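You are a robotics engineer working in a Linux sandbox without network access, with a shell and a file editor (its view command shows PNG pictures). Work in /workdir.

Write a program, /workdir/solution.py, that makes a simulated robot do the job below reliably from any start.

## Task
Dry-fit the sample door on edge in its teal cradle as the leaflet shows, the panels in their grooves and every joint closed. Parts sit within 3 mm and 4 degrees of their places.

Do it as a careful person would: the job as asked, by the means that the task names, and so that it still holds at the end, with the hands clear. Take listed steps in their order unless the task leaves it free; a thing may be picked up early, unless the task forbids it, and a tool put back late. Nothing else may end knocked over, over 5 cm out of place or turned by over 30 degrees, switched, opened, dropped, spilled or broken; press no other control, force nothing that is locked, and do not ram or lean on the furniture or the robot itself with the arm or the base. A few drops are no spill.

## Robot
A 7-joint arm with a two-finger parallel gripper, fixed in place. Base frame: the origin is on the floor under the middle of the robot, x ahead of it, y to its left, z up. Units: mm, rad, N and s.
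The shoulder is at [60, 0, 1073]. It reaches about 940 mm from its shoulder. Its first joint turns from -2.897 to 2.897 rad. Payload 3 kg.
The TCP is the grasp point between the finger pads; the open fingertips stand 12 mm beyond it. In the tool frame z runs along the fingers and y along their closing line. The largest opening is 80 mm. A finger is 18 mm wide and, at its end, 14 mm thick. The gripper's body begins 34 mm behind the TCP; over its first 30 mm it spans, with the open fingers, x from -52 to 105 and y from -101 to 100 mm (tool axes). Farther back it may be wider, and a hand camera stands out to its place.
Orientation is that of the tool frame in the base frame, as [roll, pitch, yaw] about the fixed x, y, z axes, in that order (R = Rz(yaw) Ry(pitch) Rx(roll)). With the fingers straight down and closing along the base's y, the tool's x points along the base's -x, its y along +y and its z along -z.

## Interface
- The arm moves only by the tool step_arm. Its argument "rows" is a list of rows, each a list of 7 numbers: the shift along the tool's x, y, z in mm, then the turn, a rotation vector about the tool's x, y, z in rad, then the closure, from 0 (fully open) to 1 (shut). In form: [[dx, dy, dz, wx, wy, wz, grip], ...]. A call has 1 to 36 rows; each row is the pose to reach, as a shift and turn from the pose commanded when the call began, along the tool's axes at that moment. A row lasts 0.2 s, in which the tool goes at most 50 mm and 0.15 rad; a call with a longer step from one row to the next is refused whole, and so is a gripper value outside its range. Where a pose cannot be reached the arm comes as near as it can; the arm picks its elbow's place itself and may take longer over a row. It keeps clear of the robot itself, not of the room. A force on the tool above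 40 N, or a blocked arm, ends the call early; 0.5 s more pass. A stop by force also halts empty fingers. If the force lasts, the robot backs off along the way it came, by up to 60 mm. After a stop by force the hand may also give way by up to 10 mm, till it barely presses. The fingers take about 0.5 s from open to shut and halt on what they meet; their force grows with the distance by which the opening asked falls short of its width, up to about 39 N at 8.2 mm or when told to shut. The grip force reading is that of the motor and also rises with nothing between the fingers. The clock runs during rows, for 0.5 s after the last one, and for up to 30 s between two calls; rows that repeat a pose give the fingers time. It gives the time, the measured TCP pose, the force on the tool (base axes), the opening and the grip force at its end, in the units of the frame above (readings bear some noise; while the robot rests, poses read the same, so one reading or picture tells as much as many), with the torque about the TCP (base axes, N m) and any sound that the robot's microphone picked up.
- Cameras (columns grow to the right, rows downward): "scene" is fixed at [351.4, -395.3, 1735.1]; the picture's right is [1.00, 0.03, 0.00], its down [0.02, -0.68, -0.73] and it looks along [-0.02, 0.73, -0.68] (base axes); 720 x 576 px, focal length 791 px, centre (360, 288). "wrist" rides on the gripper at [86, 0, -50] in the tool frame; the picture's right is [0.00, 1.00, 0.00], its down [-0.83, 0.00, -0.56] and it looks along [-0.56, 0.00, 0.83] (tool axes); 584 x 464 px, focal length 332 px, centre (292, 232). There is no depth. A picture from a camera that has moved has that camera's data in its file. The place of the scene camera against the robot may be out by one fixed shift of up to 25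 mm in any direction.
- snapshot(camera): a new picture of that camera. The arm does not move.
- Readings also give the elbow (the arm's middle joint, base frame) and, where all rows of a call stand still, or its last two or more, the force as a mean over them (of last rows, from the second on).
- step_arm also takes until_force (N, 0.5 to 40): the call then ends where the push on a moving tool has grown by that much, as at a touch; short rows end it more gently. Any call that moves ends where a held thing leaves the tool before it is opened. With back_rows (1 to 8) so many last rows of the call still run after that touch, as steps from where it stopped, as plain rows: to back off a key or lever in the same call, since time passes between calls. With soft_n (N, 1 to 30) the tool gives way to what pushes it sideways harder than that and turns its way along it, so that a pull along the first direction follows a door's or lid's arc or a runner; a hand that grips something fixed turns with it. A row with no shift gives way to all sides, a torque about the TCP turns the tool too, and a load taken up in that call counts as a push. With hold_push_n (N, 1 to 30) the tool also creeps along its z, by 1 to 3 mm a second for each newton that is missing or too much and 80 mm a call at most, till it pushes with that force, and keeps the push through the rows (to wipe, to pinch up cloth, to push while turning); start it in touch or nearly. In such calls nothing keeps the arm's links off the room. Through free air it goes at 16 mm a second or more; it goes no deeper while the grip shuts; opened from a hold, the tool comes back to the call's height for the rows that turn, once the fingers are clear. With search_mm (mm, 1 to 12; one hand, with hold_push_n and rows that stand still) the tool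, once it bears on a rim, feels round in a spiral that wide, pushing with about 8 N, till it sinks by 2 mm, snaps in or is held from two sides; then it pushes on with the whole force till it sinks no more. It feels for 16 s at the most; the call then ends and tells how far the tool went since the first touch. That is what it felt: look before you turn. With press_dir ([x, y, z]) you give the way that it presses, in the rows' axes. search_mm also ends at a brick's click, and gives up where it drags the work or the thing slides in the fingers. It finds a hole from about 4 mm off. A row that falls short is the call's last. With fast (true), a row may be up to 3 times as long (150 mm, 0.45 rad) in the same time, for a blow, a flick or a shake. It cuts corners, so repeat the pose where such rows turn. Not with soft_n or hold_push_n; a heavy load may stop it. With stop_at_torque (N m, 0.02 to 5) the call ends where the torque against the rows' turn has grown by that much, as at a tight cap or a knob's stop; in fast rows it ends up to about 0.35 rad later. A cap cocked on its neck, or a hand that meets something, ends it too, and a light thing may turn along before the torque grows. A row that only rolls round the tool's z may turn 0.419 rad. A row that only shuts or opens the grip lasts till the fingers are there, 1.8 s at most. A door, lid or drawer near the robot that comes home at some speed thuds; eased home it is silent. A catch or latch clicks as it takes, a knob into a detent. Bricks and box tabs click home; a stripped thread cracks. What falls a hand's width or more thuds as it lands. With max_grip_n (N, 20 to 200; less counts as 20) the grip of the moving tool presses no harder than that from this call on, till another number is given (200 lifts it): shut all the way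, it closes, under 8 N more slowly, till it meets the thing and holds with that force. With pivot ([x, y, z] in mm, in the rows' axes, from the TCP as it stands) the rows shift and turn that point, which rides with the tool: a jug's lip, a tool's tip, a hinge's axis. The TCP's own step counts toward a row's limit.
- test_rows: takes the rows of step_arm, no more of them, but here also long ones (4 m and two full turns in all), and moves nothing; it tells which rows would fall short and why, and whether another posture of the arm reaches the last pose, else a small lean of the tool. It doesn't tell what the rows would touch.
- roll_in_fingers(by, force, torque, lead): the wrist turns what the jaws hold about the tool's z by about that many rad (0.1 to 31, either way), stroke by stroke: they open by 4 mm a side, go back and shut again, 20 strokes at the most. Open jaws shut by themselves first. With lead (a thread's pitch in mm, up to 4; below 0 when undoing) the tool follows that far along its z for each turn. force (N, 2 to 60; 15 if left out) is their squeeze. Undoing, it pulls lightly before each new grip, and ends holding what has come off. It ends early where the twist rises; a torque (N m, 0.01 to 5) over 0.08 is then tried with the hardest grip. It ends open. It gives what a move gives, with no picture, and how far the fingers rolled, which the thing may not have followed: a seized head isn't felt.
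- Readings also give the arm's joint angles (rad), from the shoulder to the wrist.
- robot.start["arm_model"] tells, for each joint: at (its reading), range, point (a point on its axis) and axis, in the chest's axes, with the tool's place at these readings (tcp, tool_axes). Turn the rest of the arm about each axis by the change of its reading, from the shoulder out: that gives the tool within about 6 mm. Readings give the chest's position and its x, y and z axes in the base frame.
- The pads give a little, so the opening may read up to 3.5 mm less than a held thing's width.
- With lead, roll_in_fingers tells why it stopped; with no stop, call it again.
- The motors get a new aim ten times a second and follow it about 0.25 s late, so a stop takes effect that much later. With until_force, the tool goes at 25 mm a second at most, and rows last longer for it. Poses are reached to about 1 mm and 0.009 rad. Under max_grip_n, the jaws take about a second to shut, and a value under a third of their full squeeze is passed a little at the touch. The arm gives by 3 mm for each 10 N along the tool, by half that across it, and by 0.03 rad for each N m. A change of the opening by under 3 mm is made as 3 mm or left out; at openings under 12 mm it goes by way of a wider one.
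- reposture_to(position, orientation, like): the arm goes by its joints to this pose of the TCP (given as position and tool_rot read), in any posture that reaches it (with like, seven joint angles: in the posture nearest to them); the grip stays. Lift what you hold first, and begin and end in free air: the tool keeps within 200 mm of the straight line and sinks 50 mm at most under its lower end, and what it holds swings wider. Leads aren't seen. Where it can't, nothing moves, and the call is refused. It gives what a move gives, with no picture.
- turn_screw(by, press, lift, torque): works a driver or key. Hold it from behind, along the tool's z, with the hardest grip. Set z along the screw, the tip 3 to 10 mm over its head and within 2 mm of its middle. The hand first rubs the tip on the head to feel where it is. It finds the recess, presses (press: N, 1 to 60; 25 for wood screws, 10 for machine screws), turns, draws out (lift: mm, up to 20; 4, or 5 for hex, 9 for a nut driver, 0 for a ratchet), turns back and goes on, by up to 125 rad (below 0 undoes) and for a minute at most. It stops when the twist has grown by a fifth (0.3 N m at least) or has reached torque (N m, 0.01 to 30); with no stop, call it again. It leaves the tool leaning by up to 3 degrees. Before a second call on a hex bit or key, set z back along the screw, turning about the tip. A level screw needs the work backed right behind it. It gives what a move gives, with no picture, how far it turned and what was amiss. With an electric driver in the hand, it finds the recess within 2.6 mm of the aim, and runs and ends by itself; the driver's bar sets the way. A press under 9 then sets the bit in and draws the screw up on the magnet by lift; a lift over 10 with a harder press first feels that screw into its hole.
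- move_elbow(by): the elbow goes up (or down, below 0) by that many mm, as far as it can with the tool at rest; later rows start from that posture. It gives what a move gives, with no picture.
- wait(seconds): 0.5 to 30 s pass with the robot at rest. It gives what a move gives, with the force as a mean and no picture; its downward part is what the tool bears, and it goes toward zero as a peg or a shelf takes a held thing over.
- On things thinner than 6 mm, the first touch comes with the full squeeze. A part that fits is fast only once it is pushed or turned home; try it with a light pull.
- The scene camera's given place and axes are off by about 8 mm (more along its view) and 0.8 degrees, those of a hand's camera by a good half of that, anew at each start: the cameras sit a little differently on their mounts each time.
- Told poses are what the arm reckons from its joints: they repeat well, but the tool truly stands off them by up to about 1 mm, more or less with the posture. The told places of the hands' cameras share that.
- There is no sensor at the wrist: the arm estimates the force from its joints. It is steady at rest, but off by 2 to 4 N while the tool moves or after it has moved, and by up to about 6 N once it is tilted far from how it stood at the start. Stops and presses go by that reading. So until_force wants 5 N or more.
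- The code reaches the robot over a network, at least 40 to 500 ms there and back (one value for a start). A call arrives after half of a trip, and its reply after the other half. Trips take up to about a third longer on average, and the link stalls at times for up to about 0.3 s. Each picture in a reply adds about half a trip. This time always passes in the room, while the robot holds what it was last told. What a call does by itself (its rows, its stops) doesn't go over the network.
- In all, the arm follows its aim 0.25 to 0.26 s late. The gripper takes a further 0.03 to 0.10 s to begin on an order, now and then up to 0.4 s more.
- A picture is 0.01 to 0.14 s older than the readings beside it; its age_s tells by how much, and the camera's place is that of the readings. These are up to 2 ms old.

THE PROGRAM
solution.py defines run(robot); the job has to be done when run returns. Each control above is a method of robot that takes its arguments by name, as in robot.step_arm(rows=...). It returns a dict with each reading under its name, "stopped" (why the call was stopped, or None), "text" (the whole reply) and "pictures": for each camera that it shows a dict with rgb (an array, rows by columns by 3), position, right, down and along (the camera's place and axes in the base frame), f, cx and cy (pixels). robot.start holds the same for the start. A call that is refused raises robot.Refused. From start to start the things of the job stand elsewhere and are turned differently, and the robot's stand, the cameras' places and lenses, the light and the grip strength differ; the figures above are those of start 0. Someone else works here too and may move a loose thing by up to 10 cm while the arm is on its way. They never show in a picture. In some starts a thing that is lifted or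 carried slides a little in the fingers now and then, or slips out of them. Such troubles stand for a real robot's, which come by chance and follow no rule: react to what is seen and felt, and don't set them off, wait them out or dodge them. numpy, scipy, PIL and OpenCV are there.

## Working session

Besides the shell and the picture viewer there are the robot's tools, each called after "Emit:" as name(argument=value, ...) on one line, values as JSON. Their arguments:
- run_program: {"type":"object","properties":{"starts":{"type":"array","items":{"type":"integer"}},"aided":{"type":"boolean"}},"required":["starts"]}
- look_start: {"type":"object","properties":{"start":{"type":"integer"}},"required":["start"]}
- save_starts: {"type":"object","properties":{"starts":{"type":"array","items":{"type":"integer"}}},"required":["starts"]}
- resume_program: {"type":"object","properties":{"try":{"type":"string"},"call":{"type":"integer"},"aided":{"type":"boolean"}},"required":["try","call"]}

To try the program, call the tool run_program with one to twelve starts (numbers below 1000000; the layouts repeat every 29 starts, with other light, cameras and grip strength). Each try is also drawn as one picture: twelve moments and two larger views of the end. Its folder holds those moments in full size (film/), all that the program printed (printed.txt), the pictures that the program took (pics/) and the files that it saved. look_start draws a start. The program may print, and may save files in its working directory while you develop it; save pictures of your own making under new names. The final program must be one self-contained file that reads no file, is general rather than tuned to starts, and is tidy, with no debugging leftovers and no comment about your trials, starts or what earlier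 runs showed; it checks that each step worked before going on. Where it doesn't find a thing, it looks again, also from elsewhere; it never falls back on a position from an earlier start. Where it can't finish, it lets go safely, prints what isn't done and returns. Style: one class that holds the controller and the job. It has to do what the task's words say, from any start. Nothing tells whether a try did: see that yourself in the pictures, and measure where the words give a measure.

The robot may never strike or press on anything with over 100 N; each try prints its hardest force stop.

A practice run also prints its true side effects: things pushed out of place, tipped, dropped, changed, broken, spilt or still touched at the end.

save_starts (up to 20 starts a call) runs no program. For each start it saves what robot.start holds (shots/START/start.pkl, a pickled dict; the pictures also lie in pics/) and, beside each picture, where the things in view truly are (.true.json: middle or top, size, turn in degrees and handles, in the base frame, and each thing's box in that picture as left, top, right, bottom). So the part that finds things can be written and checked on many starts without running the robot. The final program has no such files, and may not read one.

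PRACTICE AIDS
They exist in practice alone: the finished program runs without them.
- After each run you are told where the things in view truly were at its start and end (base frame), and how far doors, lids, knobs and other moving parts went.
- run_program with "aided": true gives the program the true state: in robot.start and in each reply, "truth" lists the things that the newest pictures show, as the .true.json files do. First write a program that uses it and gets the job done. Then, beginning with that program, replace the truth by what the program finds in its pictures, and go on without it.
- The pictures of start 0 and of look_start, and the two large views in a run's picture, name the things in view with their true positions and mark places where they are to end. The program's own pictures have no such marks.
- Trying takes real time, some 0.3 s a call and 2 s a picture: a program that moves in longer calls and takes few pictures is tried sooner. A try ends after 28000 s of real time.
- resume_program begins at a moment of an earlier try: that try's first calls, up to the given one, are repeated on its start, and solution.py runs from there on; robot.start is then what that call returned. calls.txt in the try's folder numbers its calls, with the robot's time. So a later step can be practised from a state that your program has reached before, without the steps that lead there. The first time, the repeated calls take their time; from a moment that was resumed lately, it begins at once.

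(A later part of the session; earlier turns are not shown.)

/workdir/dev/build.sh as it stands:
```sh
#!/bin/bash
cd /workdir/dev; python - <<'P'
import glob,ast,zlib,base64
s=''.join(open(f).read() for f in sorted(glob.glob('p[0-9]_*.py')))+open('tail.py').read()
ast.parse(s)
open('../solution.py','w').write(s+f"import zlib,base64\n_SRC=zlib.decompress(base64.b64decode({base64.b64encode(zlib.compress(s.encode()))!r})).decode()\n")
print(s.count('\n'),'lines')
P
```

```bash
cd /workdir/dev && head -c 28000 p6_job.py
```

```text
# ---------------------------------------------------------------- the job

TABLE = body("table", np.eye(4))
STILE_TOP = CRADLE_FLOOR + 45
MIDDLE = STILE_TOP + 55
HOVER = 70.0
SURVEY = [([0, -30, 0], 430, -90, 0), ([-300, -30, 0], 420, -90, 5), ([-300, -60, 0], 400, 150, 30),
          ([-60, -60, 0], 400, 150, 30), ([230, -50, 30], 420, 180, 15)]
CAUGHT = [(9, 0), (4.5, 1.7), (4.5, -1.7), (9, 3.2), (9, -3.2)]
FRONT = ([0, 0, 115], 300, -90, -25)
LEAFLET = [SimpleNamespace(name=name, kind=kind, pose=pose) for name, kind, pose in (
    ("bottom stile", "bottom stile", shift(z=STILE_TOP - 22.5)),
    ("left end rail", "end rail", shift(-137.5, 0, MIDDLE)),
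    ("left panel", "panel", shift(-68.75, 0, MIDDLE - 0.5)),
    ("mid rail", "mid rail", shift(z=MIDDLE)),
    ("right end rail", "end rail", shift(137.5, 0, MIDDLE) @ turn(z=180)),
    ("right panel", "panel", shift(68.75, 0, MIDDLE - 0.5)),
    ("top stile", "top stile", shift(z=MIDDLE + 77.5)))]

FINISHED = [body(step.kind, shift(y=y) @ step.pose) for step in LEAFLET[:-1] for y in (-1, 1)]


def camera_pose(target, distance, heading, tilt):
    """The tool's pose from which the hand camera looks at the target."""
    return (shift(*target) @ turn(z=heading) @ turn(y=-tilt) @ turn(x=180)
            @ shift(0.561 * distance - 86, 0, 50 - 0.828 * distance))


def same_poses(kind, pose):
    """The poses in which an upright part looks the same as in this one."""
    return [pose] if kind == "end rail" else [pose, pose @ turn(z=180)]


def upright(part):
    return part.pose[2, 2] > 0.9


def in_door(part):
    return upright(part) and abs(part.pose[1, 3]) < 8 and abs(part.pose[0, 3]) < 150


def in_place(part, step):
    offsets = [apart(part.pose, pose) for pose in same_poses(step.kind, step.pose)]
    return part.kind == step.kind and any(distance < 2.2 and angle < 2.5 for distance, angle in offsets)


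def lift_to_clear(kind, pose, others):
    """How far a part has to be above this pose to be free of everything."""
    lifts = np.arange(0, 200, 2.0)
    gaps = clearance([shift(z=z) @ pose for z in lifts], boxes_of([body(kind, np.eye(4))]), boxes_of(others))
    return lifts[gaps < 3].max(initial=0) + 3


def stays_up(start, end):
    """Whether a part that is dragged like this stays on the board, or on the table if it lies there."""
    on_board = [(np.abs(pose[:2, 3]) < limit).all() for pose, limit in ((start, [440, 160]), (end, [425, 145]))]
    return on_board[1] or not on_board[0] and end[1, 3] > -180


class Mishap(Exception):
    """Something did not go as planned; the scene has to be looked over before going on."""


class DoorFitter:
    """Moves the arm, keeps track of the parts and works through the leaflet."""

    def __init__(self, robot):
        self.robot = robot
        self.arm = arm_model(robot.start)
        self.reading = robot.start
        self.frame = np.eye(4)      # the kit frame in the base frame
        self.aim = self.tool        # the tool pose last commanded, in the base frame
        self.mount = np.eye(4)      # the hand camera's mounting error
        self.bias = np.eye(4)       # where the tool truly is, seen from its told pose
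        self.closure = 0.0
        self.fixtures = [KIT, TABLE]
        self.parts = []
        self.held = None
        self.hold = None
        self.gripped = None         # the held part's pose in the tool frame when the fingers shut
        self.in_hand = None         # the same as last measured

    # ------------------------------------------------------------ state

    @property
    def tool(self):
        """The tool's pose as the arm tells it."""
        pose = shift(*self.reading["position"])
        pose[:3, :3] = Rotation.from_euler("xyz", self.reading["tool_rot"]).as_matrix()
        return inv(self.frame) @ pose

    @property
    def joints(self):
        return np.array(self.reading["joint angles"])

    @property
    def gap(self):
        return self.reading["finger_gap"]

    def around(self, part=None):
        """All known bodies but this one."""
        return [b for b in self.fixtures + self.parts if b is not part]

    def steps_left(self):
        return [step for step in LEAFLET if not any(in_place(part, step) for part in self.parts)]

    def take_note(self, reply):
        self.reading = reply
        if self.held:
            self.held.pose = self.tool @ self.bias @ self.in_hand
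            if self.gap < self.hold.width - 4:
                kind, self.held = self.held.kind, None
                raise Mishap(f"the {kind} slipped out of the fingers")

    # ------------------------------------------------------------ moving

    def glide(self, goal, pace=25.0, touch=None):
        """Moves the tool straight to the goal, `pace` mm a row; tells whether something stopped it."""
        while True:
            start = self.aim
            twist = to_twist(inv(start) @ self.frame @ goal)
            count = int(max(np.linalg.norm(twist[:3]) / pace, np.linalg.norm(twist[3:]) / 0.08)) + 1
            shares = np.arange(1, min(count, 36) + 1) / count
            rows = [[*(twist * share).tolist(), self.closure] for share in shares]
            self.reading = self.robot.step_arm(rows=rows, **({"until_force": touch} if touch else {}))
            stopped, reached = bool(self.reading["stopped"]), self.frame @ self.tool
            gone = (inv(start) @ reached)[:3, 3] @ twist[:3] / max(twist[:3] @ twist[:3], 1.0)
            self.aim = start @ from_twist(twist * (np.clip(gone, 0, 1) if stopped else shares[-1]))
            if apart(self.aim, reached)[0] > (2 if stopped else 6):
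                self.aim, stopped = reached, True
            self.take_note(self.reading)
            if stopped or count <= 36:
                return stopped

    def move(self, goal, pace=25.0, touch=None):
        """Glides through what should be free air."""
        if self.glide(goal, pace, touch):
            raise Mishap(f"the arm was stopped: {self.reading['stopped']}")

    def rise(self, height, pace=10.0):
        self.move(shift(z=height) @ inv(self.frame) @ self.aim, pace)

    def set_fingers(self, opening):
        closure = float(np.clip(1 - opening / 80, 0, 1))
        if closure != self.closure:
            self.closure = closure
            self.take_note(self.robot.step_arm(rows=[[0, 0, 0, 0, 0, 0, closure]] * 2))

    def follow(self, poses, joints):
        """Joint angles for poses close to the posture `joints`, or None if one is out of reach."""
        solved, arrived = solve_joints(self.arm, self.frame @ np.array(poses), np.tile(joints, (len(poses), 1)), 24, 0.15)
        return solved if arrived.all() and joint_room(self.arm, solved).min() > LEAST_ROOM else None

    def has_room(self, tools, margin):
        """For each tool pose, whether the hand keeps this margin and what it holds twice that."""
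        obstacles = boxes_of(self.around(self.held))
        room = hand_is_clear(tools, self.gap, obstacles, margin)
        if self.held:
            room &= clearance(tools @ self.in_hand, boxes_of([body(self.held.kind, np.eye(4))]), obstacles) > 2 * margin
        return room

    def headroom(self, pose):
        """How far the tool has to be above this pose to swing freely."""
        heights = np.arange(0, 241, 20.0)
        return heights[self.has_room(np.array([shift(z=z) @ pose for z in heights]), 15).argmax()]

    def swings_clear(self, start, end):
        tools, points, _ = forward(self.arm, np.linspace(start, end, 10 + int(20 * np.abs(end - start).max())))
        return (link_clearance(apply(inv(self.frame), points), boxes_of(self.around(self.held))).min() > 12
                and self.has_room(inv(self.frame) @ tools, 12).all())

    def find_way(self, start, end):
        """The shortest clear way between two postures, by way of postures drawn towards a point high over the board."""
        shoulder = apply(inv(self.frame), self.arm.points[0])
        hub = apply(self.frame, shoulder + [*-450 * shoulder[:2] / np.linalg.norm(shoulder[:2]), 150])
        stops = np.repeat(np.linspace(start, end, 5), 5, axis=0)
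        poses = forward(self.arm, stops)[0]
        poses[:, :3, 3] += np.tile([0.12, 0.25, 0.45, 0.7, 1.0], 5)[:, None] * (hub - poses[:, :3, 3]) * [0.3, 0.3, 1]
        stops = np.clip(solve_joints(self.arm, poses, stops, 16, 0.1)[0], self.arm.low + LEAST_ROOM, self.arm.high - LEAST_ROOM)
        stops = np.vstack([start, end, stops])
        lengths = 1 + np.linalg.norm(stops[:, None] - stops, axis=2)
        while True:
            onward, way = dijkstra(lengths, indices=1, return_predecessors=True)[1], [0]
            if onward[0] < 0:
                raise Mishap("no clear way was found")
            while way[-1] != 1:
                way.append(onward[way[-1]])
            blocked = next(((a, b) for a, b in zip(way, way[1:]) if not self.swings_clear(stops[a], stops[b])), None)
            if blocked is None:
                return stops[way[1:]]
            lengths[blocked] = lengths[blocked[::-1]] = 0

    def swing(self, joints, splits=3):
        """Goes to a posture by the joints, in parts if the whole is refused."""
        pose = forward(self.arm, joints[None])[0][0]
        try:
            self.reading = self.robot.reposture_to(
                position=pose[:3, 3].tolist(), like=joints.tolist(),
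                orientation=Rotation.from_matrix(pose[:3, :3]).as_euler("xyz").tolist())
        except self.robot.Refused as refusal:
            if not splits:
                raise Mishap(f"the arm can't get there: {refusal}") from refusal
            self.swing((self.joints + joints) / 2, splits - 1)
            self.swing(joints, splits - 1)
        astray = self.reading["stopped"] or apart(pose, self.frame @ self.tool)[0] > 3
        self.aim = self.frame @ self.tool if astray else pose
        self.take_note(self.reading)
        if astray:
            raise Mishap(f"the arm was stopped: {self.reading['stopped']}")

    def travel(self, goal, joints):
        """Goes to a pose with the given posture: straight up out of tight places, across, and straight down."""
        up, down = self.headroom(self.tool), self.headroom(goal)
        if up:
            self.rise(up, 25)
        end = solve_joints(self.arm, self.frame @ shift(z=down) @ goal, joints[None], 24, 0.15 * bool(down))[0][0]
        self.bias = np.eye(4)
        for stop in self.find_way(self.joints, end):
            for between in np.linspace(self.joints, stop, 2 + int(np.abs(stop - self.joints)[:6].max() / 1.7))[1:]:
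                self.swing(between)
        if apart(inv(self.frame) @ self.aim, goal)[0] > 0.5:
            self.move(goal)

    def posture_above(self, pose, rise, obstacles, near):
        """Joint angles `rise` above a tool pose, if the arm can come straight down from there to the pose."""
        for joints in postures(self.arm, self.frame @ pose, near)[:4]:
            path = self.follow([shift(z=z) @ pose for z in (0, rise / 2, rise)], joints)
            if path is not None and link_clearance(apply(inv(self.frame), forward(self.arm, path)[1]), obstacles).min() > 3:
                return path[-1]
        return None

    # ------------------------------------------------------------ looking

    def look(self):
        """A picture from the hand, lined up with the kit and with the bottom stile once that is fitted."""
        view = make_view(self.robot.snapshot(camera="wrist")["pictures"]["wrist"], self.frame, self.tool, self.gap, self.mount)
        fit([view], [body("kit", np.eye(4), FIXED)], self.fixtures[2:] + self.parts, [5, 3, 2, 1.5], settle=True)
        self.bias = inv(view.tool) @ true_tool(view)
        return view

    def go_to_look(self, target, distance, heading, tilt):
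        obstacles = boxes_of(self.around(self.held))
        for turned, tilted in product((0, 25, -25, 50, -50), (0, 12, -12)):
            pose = camera_pose(target, distance, heading + turned, tilt + tilted)
            joints = self.posture_above(pose, 0, obstacles, self.joints)
            if joints is not None and hand_is_clear(pose, 80, obstacles, 15)[0]:
                self.travel(pose, joints)
                return True
        return False

    def find_kit(self):
        """Sets the kit frame and the hand camera's mounting from the first round of pictures."""
        shoulder = self.arm.points[0]
        scene = make_view(self.robot.start["pictures"]["scene"], np.eye(4))
        score, rough = find_cradle(scene, shoulder, shoulder[2] - 341)
        kit = body("kit", rough, [20, 20, 15, 1, 1, 3])
        fit([scene], [kit], [], [12, 9, 7, 5, 3, 2, 1.5])
        scene.camera = inv(kit.pose) @ scene.camera
        self.fixtures.append(find_leaflet([scene], [KIT]))
        self.frame = rough
        shots = []
        for spot in SURVEY:
            if self.go_to_look(*spot):
                shots.append((self.robot.snapshot(camera="wrist")["pictures"]["wrist"], self.frame @ self.tool))
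        mount = mount_from_pads([make_view(picture, np.eye(4), tool) for picture, tool in shots])
        views = [make_view(picture, np.eye(4), tool, 80, mount) for picture, tool in shots]
        kit = body("kit", find_cradle(views[0], shoulder, shoulder[2] - 341)[1], [20, 20, 10, 0.01, 0.01, 3])
        fit(views[:1], [kit], [], [10, 7, 5, 3])
        fit(views, [kit], [], [12, 9, 6])
        fit(views, [kit], [], [6, 5, 4, 3, 2, 1.5, 1.5], settle=True, mounting=True)
        self.frame, self.mount = kit.pose, views[0].mount
        for view in views:
            view.told, view.tool, view.camera = (inv(self.frame) @ p for p in (view.told, view.tool, view.camera))
        self.parts = find_parts(views, [KIT])
        log("kit", score, edge_support(views, KIT, self.parts), to_twist(self.mount), self.parts)

    def survey(self):
        """Looks the whole board over and finds the parts anew."""
        self.inspect()
        views = [self.look() for spot in SURVEY if self.go_to_look(*spot)]
        fitted = [part for part in self.parts if in_door(part)]
        self.parts = fitted + find_parts(views, [KIT] + fitted)
        log("survey", self.parts)

    def refit(self, part, views, sigma, reaches=(8, 5, 3, 2, 1.5)):
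        """Fits a part anew from where it is believed to be; tells whether the pictures confirm it."""
        others = [b for b in self.around(part) if b is not TABLE]
        found = best_fit(views, part.kind, [part.pose], others, sigma, reaches)
        log("refit", part.kind, found.support, to_twist(inv(part.pose) @ found.pose), found.pose[:3, 3])
        if found.support > 0.4:
            part.pose = found.pose
        return found.support > 0.4

    def check_hold(self):
        """Measures how the part sits in the fingers."""
        view = self.look()
        self.held.pose = true_tool(view) @ self.gripped
        if self.hold.width > 40:
            self.refit(self.held, [view], [0.7, 3, 3, 4, 0.7, 0.7], (14, 10, 7, 5, 3, 2, 1.5))
        else:
            self.refit(self.held, [view], [0.4, 0.7, 0.4, 0.5, 1, 0.5], (6, 4, 3, 2, 1.5))
        self.in_hand = inv(true_tool(view)) @ self.held.pose

    def inspect(self):
        """Measures the door's parts from the front and forgets those that are not where they were left."""
        self.set_fingers(80)
        self.go_to_look(*FRONT)
        view = self.look()
        fitted = [part for part in self.parts if in_door(part)]
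        for part in fitted:
            height = next(step.pose[2, 3] for step in LEAFLET if step.kind == part.kind)
            part.pose = shift(part.pose[0, 3], 0, height) @ turn(z=180 * (part.pose[0, 0] < 0))
        for part in fitted:
            others = [b for b in self.around(part) if b is not TABLE]
            seated = best_fit([view], part.kind, [part.pose @ shift(x) for x in (0, -5, 5)], others,
                              [2, 0.5, 0.2, 0.2, 0.1, 0.3], (4, 3, 2, 1.5))
            caught = best_fit([view], part.kind, [part.pose @ shift(z=z) @ turn(y=tilt) for z, tilt in CAUGHT], others,
                              [2, 0.5, 3, 1, 1.5, 0.5], (4, 3, 2, 1.5))
            found = caught if caught.support > seated.support + 0.15 else seated
            log("inspect", part.kind, seated.support, caught.support, seated.pose[:3, 3], caught.pose[2, 3])
            part.pose = found.pose
            if found.support < 0.35:
                self.parts = [other for other in self.parts if other is not part]
        return all(any(part is other for other in self.parts) for part in fitted)

    # ------------------------------------------------------------ picking and placing

    def plan(self, part, grasps, targets=None, extra=()):
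        """The cheapest grasp that works where the part is and at one of `targets(grasp)`, or None."""
        obstacles = boxes_of(self.around(part) + list(extra))
        reachable = {}

        def posture(pose, opening):
            way = [shift(z=z) @ pose for z in (12, 35, HOVER)]
            if not (hand_is_clear(pose, opening, obstacles)[0] and hand_is_clear(way, opening, obstacles).all()):
                return None
            key = (*np.round(pose[:3, :3].ravel() * 20), *np.round(pose[:3, 3] / 10))
            if key not in reachable:
                reachable[key] = self.posture_above(pose, HOVER, obstacles, self.joints)
            return reachable[key]

        for grasp in sorted(grasps, key=lambda g: g.cost):
            above = posture(part.pose @ grasp.pose, grasp.opening)
            for target in [] if above is None else targets(grasp) if targets else [None]:
                if target is None or posture(target @ grasp.settled, grasp.width + 14) is not None:
                    return SimpleNamespace(part=part, grasp=grasp, above=above, target=target)
        return None

    def hover(self, plan):
        """Goes over a part, measures it from close by and sets the fingers."""
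        part, grasp = plan.part, plan.grasp
        self.set_fingers(80)
        self.travel(shift(z=HOVER) @ part.pose @ grasp.pose, plan.above)
        sigma = [2, 2, 0.4, 1, 0.4, 2] if upright(part) else [3, 1.5, 3, 2, 3, 2]
        if not self.refit(part, [self.look()], sigma, (8, 6, 4, 3, 2, 1.5)):
            raise Mishap(f"the {part.kind} is no longer where it was")
        self.set_fingers(grasp.opening)

    def pick(self, plan):
        part, grasp = plan.part, plan.grasp
        log("pick", part.kind, grasp.cost, grasp.opening, part.pose[:3, 3], to_twist(grasp.pose))
        self.hover(plan)
        goal = part.pose @ grasp.pose @ inv(self.bias)
        self.move(shift(z=35) @ goal)
        self.move(goal, 4, 10)
        self.set_fingers(0)
        log("gap", self.gap, self.reading["grip_force"], self.reading["force"])
        if not -3.5 < self.gap - grasp.width < 2:
            raise Mishap(f"the fingers missed the {part.kind}")
        offset = to_twist(inv(self.tool @ self.bias) @ part.pose @ grasp.pose) * [1, 0, 1, 0, 1, 0]
        self.held, self.hold = part, grasp
        self.gripped = self.in_hand = from_twist(offset) @ inv(grasp.settled)

    def tool_for(self, pose):
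        """The told tool pose that brings the held part to this pose."""
        return pose @ inv(self.in_hand) @ inv(self.bias)

    def carry(self, pose):
        """Lifts the held part out and brings it over a pose; gives the height from which it enters there."""
        others = self.around(self.held)
        self.rise(lift_to_clear(self.held.kind, self.held.pose, others) + 30, 8)
        entry = lift_to_clear(self.held.kind, pose, others)
        goal = shift(z=entry + 35) @ pose @ inv(self.in_hand)
        joints = self.posture_above(pose @ inv(self.in_hand), entry + 35, boxes_of(others), self.joints)
        if joints is None:
            raise Mishap("the place is out of reach")
        self.travel(goal, joints)
        self.check_hold()
        return entry

    def lower(self, pose):
        """Lowers the held part towards a pose till it bears on something; gives the height that is left."""
        drop = self.held.pose[2, 3] - pose[2, 3]
        self.glide(self.tool_for(shift(z=-7) @ pose), 2 if drop < 30 else 3.5, 10)
        log("lower", self.held.pose[:3, 3] - pose[:3, 3], self.reading["force"], bool(self.reading["stopped"]))
        return self.held.pose[2, 3] - pose[2, 3]

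    def seat(self, pose, entry):
        """Puts the held part down into its slot from `entry` mm above, trying a little aside if it catches."""
        for aside in ((0, 0), (0, 1.2), (0, -1.2), (2, 0), (-2, 0), (0, 2.4), (0, -2.4)):
            self.move(self.tool_for(shift(z=entry + 3) @ pose), 8)
            self.check_hold()
            self.move(self.tool_for(shift(*aside, entry) @ pose), 4)
            if self.lower(shift(*aside) @ pose) < 4:
                return
            self.rise(entry + pose[2, 3] - self.held.pose[2, 3], 5)
        raise Mishap(f"the {self.held.kind} would not go in")

    def slide(self, pose):
        """Slides the held part along the groove that it stands in, trying a little aside if it catches."""
        start = self.held.pose[0, 3] - pose[0, 3]
        lift = self.held.pose[2, 3] - pose[2, 3] + 1.5
        for aside in (0, 1.2, -1.2, 2.2, -2.2):
            self.move(self.tool_for(shift(start, aside, lift) @ pose), 3)
            self.glide(self.tool_for(shift(0, aside, lift) @ pose), 2.5, 8)
            short = self.held.pose[0, 3] - pose[0, 3]
            log("slide", self.held.pose[:3, 3] - pose[:3, 3], self.reading["force"], bool(self.reading["stopped"]))
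            if abs(short) < 3:
                self.move(self.tool_for(shift(z=lift - 1.5) @ pose), 2)
                return
            start = short + 4 * np.sign(short)
        raise Mishap(f"the {self.held.kind} would not slide home")

    def release(self):
        part, self.held = self.held, None
        self.set_fingers(self.hold.width + 14)
        self.rise(45)
        if part.pose[2, 2] < -0.9 and "stile" not in part.kind:
            part.pose = part.pose @ turn(x=180)

    # ------------------------------------------------------------ lying rails

    def plan_stand_up(self, step, rail):
        """Plans to stand a lying rail in the groove: at its place if the fingers have room there, else beside it."""
        grasps = flat_grasps(rail, (40, 30, 48, 20), (45, 50, 40, 55), (0,))
        for grasp in grasps:
            grasp.cost += 3 * (step.kind == "end rail" and grasp.flip[0, 0] * step.pose[0, 0] < 0)
        x = step.pose[0, 3] + (55 if step.kind == "mid rail" else 0)
        return self.plan(rail, grasps, lambda grasp: [shift(x, 0, MIDDLE) @ inv(grasp.flip)])

    def free_spots(self, part):
        """Free poses on the board from which the part can be taken easily when its turn comes."""
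        start, spots = part.pose, []
        step = [s for s in self.steps_left() if s.kind == part.kind][-1]
        if "stile" in part.kind:
            places = [shift(x, y, 22.5) @ turn(z=180 * (start[0, 0] < 0)) for x, y in ((216, 95), (200, -135), (0, -135))]
        else:
            places = [shift(x, -118, 9.5) @ turn(z=yaw) @ turn(x=90 * np.sign(start[2, 1]))
                      for x, yaw in product((0, 90, -90, 180, 45, -45, 135, -150), (0, 180, 35, 215, -35, 145))]
        for part.pose in places:
            if len(spots) < 4 and gap_between([part], [p for p in self.parts if p is not part]) > 25:
                plan = self.plan(part, top_grasps(part), extra=FINISHED) if "stile" in part.kind else self.plan_stand_up(step, part)
                if plan and plan.grasp.cost < 3:
                    spots.append(part.pose)
        part.pose = start
        return spots

    def move_aside(self, part):
        """Moves a stile or a lying rail to a free spot; tells whether a way was found."""
        spots = self.free_spots(part)
        plan = spots and self.plan(part, moving_grasps(part), lambda grasp: spots)
        if plan:
            self.pick(plan)
            self.move(self.tool_for(shift(z=self.carry(plan.target) + 5) @ plan.target), 8)
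            self.lower(plan.target)
            self.release()
        return bool(plan)

    def plan_drag(self, part, good):
        """Plans to drag a lying part under the fingertips to a place nearby where `good()` holds."""
        start, obstacles = part.pose, boxes_of(self.around(part))
        own = boxes_of([body(part.kind, np.eye(4))])
        least = min(clearance(shift(z=3) @ start, own, obstacles)[0], 2.5) - 0.5
        presses = list(islice(filter(None, (self.plan(part, [press]) for press in fingertip_presses(part))), 8))
        moves = sorted(product((25, 50, 90), range(0, 360, 45), (0, 30, -30, 60, -60)), key=lambda m: m[0] + abs(m[2]))
        for distance, heading, yaw in moves if presses else []:
            step = turn(z=heading)[:3, 0] * distance
            way = np.array([shift(*start[:3, 3] + share * step) @ turn(z=share * yaw) @ shift(*-start[:3, 3]) @ start
                            for share in np.linspace(0, 1, 8)])
            if not stays_up(start, way[-1]) or clearance(shift(z=3) @ way, own, obstacles).min() < least:
                continue
            plan = next((plan for plan in presses if hand_is_clear(way @ plan.grasp.pose, plan.grasp.opening, obstacles).all()
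                         and self.follow(way @ plan.grasp.pose, plan.above) is not None), None)
            part.pose = way[-1]
            worthwhile = plan and good()
            part.pose = start
            if worthwhile:
                plan.target = way[-1]
                return plan
        return None

    def drag(self, plan):
        part, press = plan.part, plan.grasp.pose
        log("drag", part.kind, part.pose[:3, 3], plan.target[:3, 3], apart(part.pose, plan.target), plan.grasp.opening, plan.grasp.cost)
        self.hover(plan)
        self.move(shift(z=12) @ part.pose @ press)
        if not self.glide(shift(z=-8) @ part.pose @ press, 2, 7):
            raise Mishap(f"the fingers missed the {part.kind}")
        depth = (self.tool - part.pose @ press)[2, 3] - 4.5
        self.move(shift(z=depth) @ part.pose @ press, 2)
        self.glide(shift(z=depth) @ plan.target @ press, 4)
        log("dragged", depth, self.reading["force"], self.reading["stopped"])
        part.pose = plan.target
        self.rise(45)

    def fetch(self, parts):
        """Makes one of these parts easier to grip, by moving it or what is in its way; tells whether that could be done."""
        neighbours = [p for p in self.parts if p.kind != "panel" and not in_door(p)
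                      and all(p is not part for part in parts) and gap_between([p], parts) < 60]
        free = [part for part in parts + neighbours if not self.covered(part)]
        if any(self.move_aside(part) for part in free):
            return True
        for rail in (part for part in free if "rail" in part.kind):
            plan = self.plan_drag(rail, lambda: self.plan(rail, easy_grasps(rail)))
            if plan:
                self.drag(plan)
                return True
        return False

    def shut_in(self, part):
        """Whether the door would be in the arm's way to this part later on."""
        return not (in_door(part) or part.kind == "panel" or self.plan(part, moving_grasps(part), extra=FINISHED))

    def covered(self, part):
        others = [p for p in self.parts if p is not part and p.pose[2, 3] > part.pose[2, 3] + 3]
        return bool(others) and gap_between([body(part.kind, shift(z=12) @ part.pose)], others) < -3

    def raise_rail(self, step, rails):
        """Stands one of these rails up, or else works towards that."""
        plans = [plan for plan in (self.plan_stand_up(step, rail) for rail in rails if not self.covered(rail)) if plan]
        if plans:
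            plan = min(plans, key=lambda plan: plan.grasp.cost)
            self.pick(plan)
            self.seat(plan.target, self.carry(plan.target))
            self.release()
        elif not self.fetch(rails):
            raise Mishap(f"no {step.kind} can be gripped")

  
```

```bash
cd /workdir/dev && tail -c +28001 p6_job.py; cat tail.py; cat kinsim.py
```

```text
  # ------------------------------------------------------------ the steps

    def put_in(self, step, part):
        """Brings an upright part to its place: along the groove where it can, else from above."""
        others = self.around(part)
        targets = sorted(same_poses(step.kind, step.pose), key=lambda pose: apart(pose, part.pose)[1])
        sliding = in_door(part) and apart(part.pose, targets[0])[1] < 10 and abs(part.pose[2, 3] - step.pose[2, 3]) < 3
        plan = self.plan(part, top_grasps(part), lambda grasp: targets[:1] if sliding else targets)
        if plan is None:
            raise Mishap(f"the {part.kind} can't be gripped")
        self.pick(plan)
        if not sliding:
            aside = next((x for x in (0, 15, -15) if lift_to_clear(part.kind, shift(x) @ plan.target, others) < 100), 0)
            self.seat(shift(aside) @ plan.target, self.carry(shift(aside) @ plan.target))
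        if sliding or aside:
            self.slide(plan.target)
        self.release()

    def advance(self, step):
        """Makes one move towards having this step done."""
        if step is LEAFLET[1] and any(self.shut_in(part) and self.fetch([part]) for part in self.parts):
            return
        parts = [p for p in self.parts if p.kind == step.kind and not any(in_place(p, s) for s in LEAFLET)]
        standing = [part for part in parts if upright(part)]
        if standing:
            self.put_in(step, min(standing, key=lambda part: apart(part.pose, step.pose)[0]))
        elif parts and "rail" in step.kind:
            self.raise_rail(step, parts)
        else:
            raise Mishap(f"no {step.kind} is to be seen")
        if not self.inspect():
            raise Mishap("a part of the door is not where it was put")

    def work(self):
        self.find_kit()
        mishaps = 0
        for _ in range(24):
            if not self.steps_left():
                break
            step = self.steps_left()[0]
            log("STEP", step.name)
            try:
                self.advance(step)
            except Mishap as mishap:
                log("MISHAP", mishap)
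                mishaps += 1
                if self.held or mishaps > 2:
                    raise
                self.set_fingers(min(self.gap + 14, 80))
                self.rise(60)
                self.survey()
        log("END", [s.name for s in self.steps_left()])


def run(robot):
    DoorFitter(robot).work()


# ---- development only
import pickle, time, traceback
_T0 = time.time(); _N = [0]
def _fmt(a):
    if isinstance(a, SimpleNamespace): return a.kind[:3] + _fmt(a.pose[:3, 3].round()) + (f"{a.support:.2f}" if hasattr(a, "support") else "")
    if isinstance(a, np.ndarray) and a.shape == (6,): a = a * [1, 1, 1, 57.3, 57.3, 57.3]
    if isinstance(a, (list, tuple, np.ndarray)): return "[" + " ".join(_fmt(x) for x in a) + "]"
    if isinstance(a, (float, np.floating)): return f"{a:.2f}".rstrip("0").rstrip(".") if abs(a) < 1 else f"{a:.1f}".rstrip("0").rstrip(".")
    return str(a)
_LOG = []
def log(*a):
    _LOG.append(f"{_N[0]} " + " ".join(_fmt(x) for x in a))
    if globals().get("VERBOSE"): print(_LOG[-1], flush=True)
class _Rec:
    def __init__(s, robot):
        s.robot, s.Refused, s.start, s.calls = robot, robot.Refused, robot.start, []
    def __getattr__(s, name):
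        def call(**k):
            _N[0] += 1
            try: r = getattr(s.robot, name)(**k)
            except s.Refused as e:
                s.calls.append((name, k, str(e))); log("REFUSED", name, str(e)[:200]); raise
            c = dict(r)
            if c.get("pictures"): c["pictures"] = {n: dict(p, rgb=cv2.imencode(".png", p["rgb"])[1]) for n, p in c["pictures"].items()}
            s.calls.append((name, k, c)); return r
        return call
_run = run
_ch = DoorFitter.check_hold
def _check_hold(self):
    if DEV_SCENE: self.robot.snapshot(camera="scene")
    return _ch(self)
DoorFitter.check_hold = _check_hold
DEV_SCENE = True
def run(robot):
    rec = _Rec(robot)
    try: _run(rec)
    except Exception: log(traceback.format_exc())
    finally:
        pickle.dump(dict(start=rec.start, calls=rec.calls, source=_SRC), open("rec.pkl", "wb"))
        open("log.txt", "w").write("\n".join(_LOG) + "\n")
        print("calls", _N[0], "real", round(time.time() - _T0), "|", _LOG[-1][-150:])
from lib import *
import copy
LY=pickle.load(open('cache/layouts.pkl','rb'))
OUT=[]
def log(*a):
    if a[0] in('pick','drag','MISHAP'): OUT.append(f"{a[0]}:{a[1] if a[0]=='MISHAP' else a[1][:3]}"+(f'{a[2]:.1f}' if a[0]=='pick' else f'{(a[3]-a[2]).round()}{a[4][1]:.0f}' if a[0]=='drag' else ''))
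    if a[0]=='END': OUT.append(str(a[1]))
import lib; lib.log=log
class Sim(DoorFitter):
    def __init__(s,lay):
        kit,B,L,arm,q0=copy.deepcopy(LY[lay])
        s.arm=arm; s.frame=kit; s.q=q0; s.T=forward(arm,q0[None])[0][0]; s.aim=s.T; s.bias=np.eye(4); s.closure=0; s.g=80
        s.fixtures=[KIT,TABLE,L]; s.parts=B; s.held=None; s.reading={'stopped':None,'grip_force':0,'force':0}; s.n=0
    tool=property(lambda s:inv(s.frame)@s.T); joints=property(lambda s:s.q); gap=property(lambda s:s.g)
    def find_kit(s): s.go_to_look(*SURVEY[-1])
    def survey(s): pass
    def look(s): return None
    def refit(s,*a,**k): return True
    def check_hold(s): pass
    def inspect(s): s.g=80; s.go_to_look(*FRONT); return True
    def note(s):
        s.aim=s.T
        if s.held: s.held.pose=s.tool@s.in_hand
    def glide(s,goal,pace=25,touch=None):
        q=s.q[None]
        T0=s.T; tw=to_twist(inv(T0)@s.frame@goal)
        for k in (.25,.5,.75,1):
            q,ok=solve_joints(s.arm,T0@from_twist(tw*k),q,20,.1)
        if not ok[0]: OUT.append('SHORT')
        s.q=q[0]; s.T=s.frame@goal; s.note(); return touch==7
    def swing(s,j,splits=0): s.n+=1; s.q=j; s.T=forward(s.arm,j[None])[0][0]; s.note()
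    def set_fingers(s,o): s.g=o if o else s.w
    def pick(s,plan): s.w=plan.grasp.width; super().pick(plan)
    def lower(s,pose): s.glide(s.tool_for(pose)); return 0
if __name__=='__main__':
  for lay in map(int,sys.argv[1:]) if len(sys.argv)>1 else range(29):
    OUT.clear(); t=time.time(); f=Sim(lay)
    try: f.work()
    except Mishap as m: OUT.append('FAIL')
    print(lay,round(time.time()-t),f.n,' '.join(OUT).replace('pick:',''),flush=True)
```

```bash
cd /workdir/dev && ./build.sh && cat k1.txt k2.txt && ls ../runs | tail -5
```

```text
1321 lines
0 8 34 bot0.0 end0.8 pan0.0 mid0.0 mid0.0 end2.7 pan0.0 top2.0 []
2 8 44 bot0.0 end0.5 pan0.0 mid2.3 mid0.8 mid0.0 end1.8 pan0.0 top2.0 []
4 7 38 bot0.0 end0.8 pan0.0 mid0.0 mid0.0 end3.7 pan0.0 top2.0 []
6 29 45 bot0.0 top0.0 drag:end[18. 18.  0.]30 end4.0 end0.0 pan0.0 mid0.8 mid0.0 end1.3 pan0.0 top0.0 []
8 18 58 bot0.0 top1.4 end0.5 end3.8 end0.0 pan0.0 mid0.8 mid0.0 end1.5 end0.8 pan0.0 top0.0 []
10 10 44 bot0.0 end3.5 end0.0 pan0.0 mid1.5 mid0.8 mid0.0 end4.7 pan0.0 top2.0 []
12 13 42 bot0.0 mid1.5 end3.0 end0.0 pan0.0 mid0.8 mid0.0 end3.7 pan0.0 top2.0 []
14 8 40 bot0.0 end0.8 pan0.0 mid0.8 mid0.0 end4.8 end0.0 pan0.0 top3.0 []
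16 12 47 bot0.0 top0.0 end2.3 pan0.0 mid3.2 mid0.8 mid0.0 end2.8 pan0.0 top0.0 []
18 10 48 bot0.0 end0.8 pan0.0 mid1.3 mid0.0 end2.3 end0.8 pan0.0 top2.0 []
20 18 45 bot3.5 top0.0 end9.3 end3.8 end0.0 pan0.0 mid4.7 mid0.0 end0.8 pan0.0 top0.0 []
22 6 35 bot0.0 end2.8 pan0.0 mid0.8 mid0.0 end0.8 pan0.0 top2.0 []
24 31 48 bot0.0 top0.0 mid0.0 end3.3 pan0.0 mid0.8 mid0.0 end4.3 end0.8 pan0.0 top0.0 []
26 268 30 bot0.0 top4.4 drag:end[-18. -18.   0.]30 drag:end[-25.   0.   0.]0 drag:end[25.  0.  0.]0 drag:end[-25.   0.   0.]0 drag:end[25.  0.  0.]0 drag:end[-25.   0.   0.]0 drag:end[25.  0.  0.]0 drag:end[-25.   0.   0.]0 drag:end[25.  0.  0.]0 drag:end[-25.   0.   0.]0 drag:end[25.  0.  0.]0 drag:end[-25.   0.   0.]0 drag:end[25.  0.  0.]0 drag:end[-25.   0.   0.]0 drag:end[25.  0.  0.]0 drag:end[-25.   0.   0.]0 drag:end[25.  0.  0.]0 drag:end[-25.   0.   0.]0 drag:end[25.  0.  0.]0 drag:end[-25.   0.   0.]0 drag:end[25.  0.  0.]0 drag:end[-25.   0.   0.]0 ['left end rail', 'left panel', 'mid rail', 'right end rail', 'right panel', 'top stile']
28 12 46 bot0.0 top0.0 end0.5 pan0.0 mid0.8 mid0.0 end0.5 end0.8 pan0.0 top0.0 []
1 12 44 bot0.0 top0.0 end3.3 pan0.0 mid0.8 mid0.0 end2.3 end0.8 pan0.0 top0.0 []
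3 10 47 bot0.0 end3.8 end0.0 pan0.0 mid2.2 mid0.0 end1.5 end2.3 pan0.0 top2.0 []
5 11 52 bot0.0 end1.8 pan0.0 mid3.3 mid0.8 mid0.0 end2.3 end0.8 pan0.0 top2.0 []
7 31 46 bot0.0 drag:end[50.  0.  0.]0 SHORT SHORT end4.3 end0.8 pan0.0 mid3.3 mid0.0 end0.8 pan0.0 top2.0 []
9 39 48 bot0.0 top0.0 drag:end[25.  0.  0.]0 drag:end[25.  0.  0.]0 end3.7 pan0.0 mid0.0 mid0.0 end6.2 end0.8 pan0.0 top0.0 []
11 7 36 bot0.0 end0.8 pan0.0 mid1.3 mid0.0 end2.8 pan0.0 MISHAP:the top stile can't be gripped MISHAP:the top stile can't be gripped MISHAP:the top stile can't be gripped FAIL
13 11 43 bot0.0 end0.8 pan0.0 mid3.8 mid0.0 end3.7 end1.3 pan0.0 top2.0 []
15 14 43 bot0.0 drag:mid[25.  0.  0.]0 end3.2 pan0.0 mid1.3 mid0.8 mid0.0 end0.8 pan0.0 top2.0 []
17 11 46 bot0.0 top0.0 end3.0 end0.0 pan0.0 mid0.0 mid0.0 end7.7 end0.0 pan0.0 top0.0 []
19 18 39 bot0.0 end0.0 pan0.0 mid0.8 mid0.0 end5.3 end0.8 pan0.0 top3.0 []
21 12 38 bot0.0 end2.8 pan0.0 mid0.8 mid0.0 end0.8 pan0.0 top2.0 []
23 10 43 bot0.0 end4.3 end0.0 pan0.0 mid1.0 mid0.0 end2.3 pan0.0 top2.0 []
25 12 44 bot0.0 end6.2 end0.0 pan0.0 mid0.8 mid0.0 end2.5 end2.3 pan0.0 top2.0 []
27 14 46 bot0.0 top0.8 end2.8 pan0.0 mid0.8 mid0.0 end3.2 end0.8 pan0.0 top0.0 []
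008_start8
009_start0
010_start0
011_start0
012_start0
```

Emit:
run_program(starts=[0], aided=true)

```text
start 0: the program ran to its end; ended at 390 s after 214 calls; force stops 0; side effects: none; picture: runs/013_start0/film.png
truly, at the start (base frame, mm): door stile middle [329.0, 456.0, 754.0], turned -45.0 degrees; door stile middle [481.0, 608.0, 754.0], turned -45.0 degrees; end rail middle [82.0, 802.0, 741.0], turned -57.0 degrees; mid rail middle [143.0, 577.0, 741.0], turned -55.0 degrees; end rail middle [104.0, 654.0, 741.0], turned 74.0 degrees; door panel middle [580.0, 269.0, 796.0], turned -45.0 degrees; door panel middle [658.0, 346.0, 796.0], turned -45.0 degrees; door cradle middle [403.0, 530.0, 777.0], turned -45.0 degrees; sample door kit board middle [403.0, 530.0, 743.0], turned -45.0 degrees
truly, at the end (base frame, mm): door stile middle [404.0, 530.0, 764.0], turned -45.0 degrees; door stile middle [404.0, 530.0, 919.0], turned -45.0 degrees; end rail middle [501.0, 433.0, 842.0], turned 135.0 degrees; mid rail middle [403.0, 531.0, 842.0], turned 135.0 degrees; end rail middle [306.0, 628.0, 842.0], turned -45.0 degrees; door panel middle [452.0, 483.0, 841.0], turned -45.0 degrees; door panel middle [355.0, 580.0, 841.0], turned -45.0 degrees; door cradle middle [403.0, 530.0, 777.0], turned -45.0 degrees; sample door kit board middle [403.0, 530.0, 743.0], turned -45.0 degrees
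calls 214 real 371 | ~~~~~~~^^^^^^
  File "solution.py", line 1252, in advance
    raise Mishap(f"no {step.kind} is to be seen")
<run_path>.Mishap: no panel is to be seen
```

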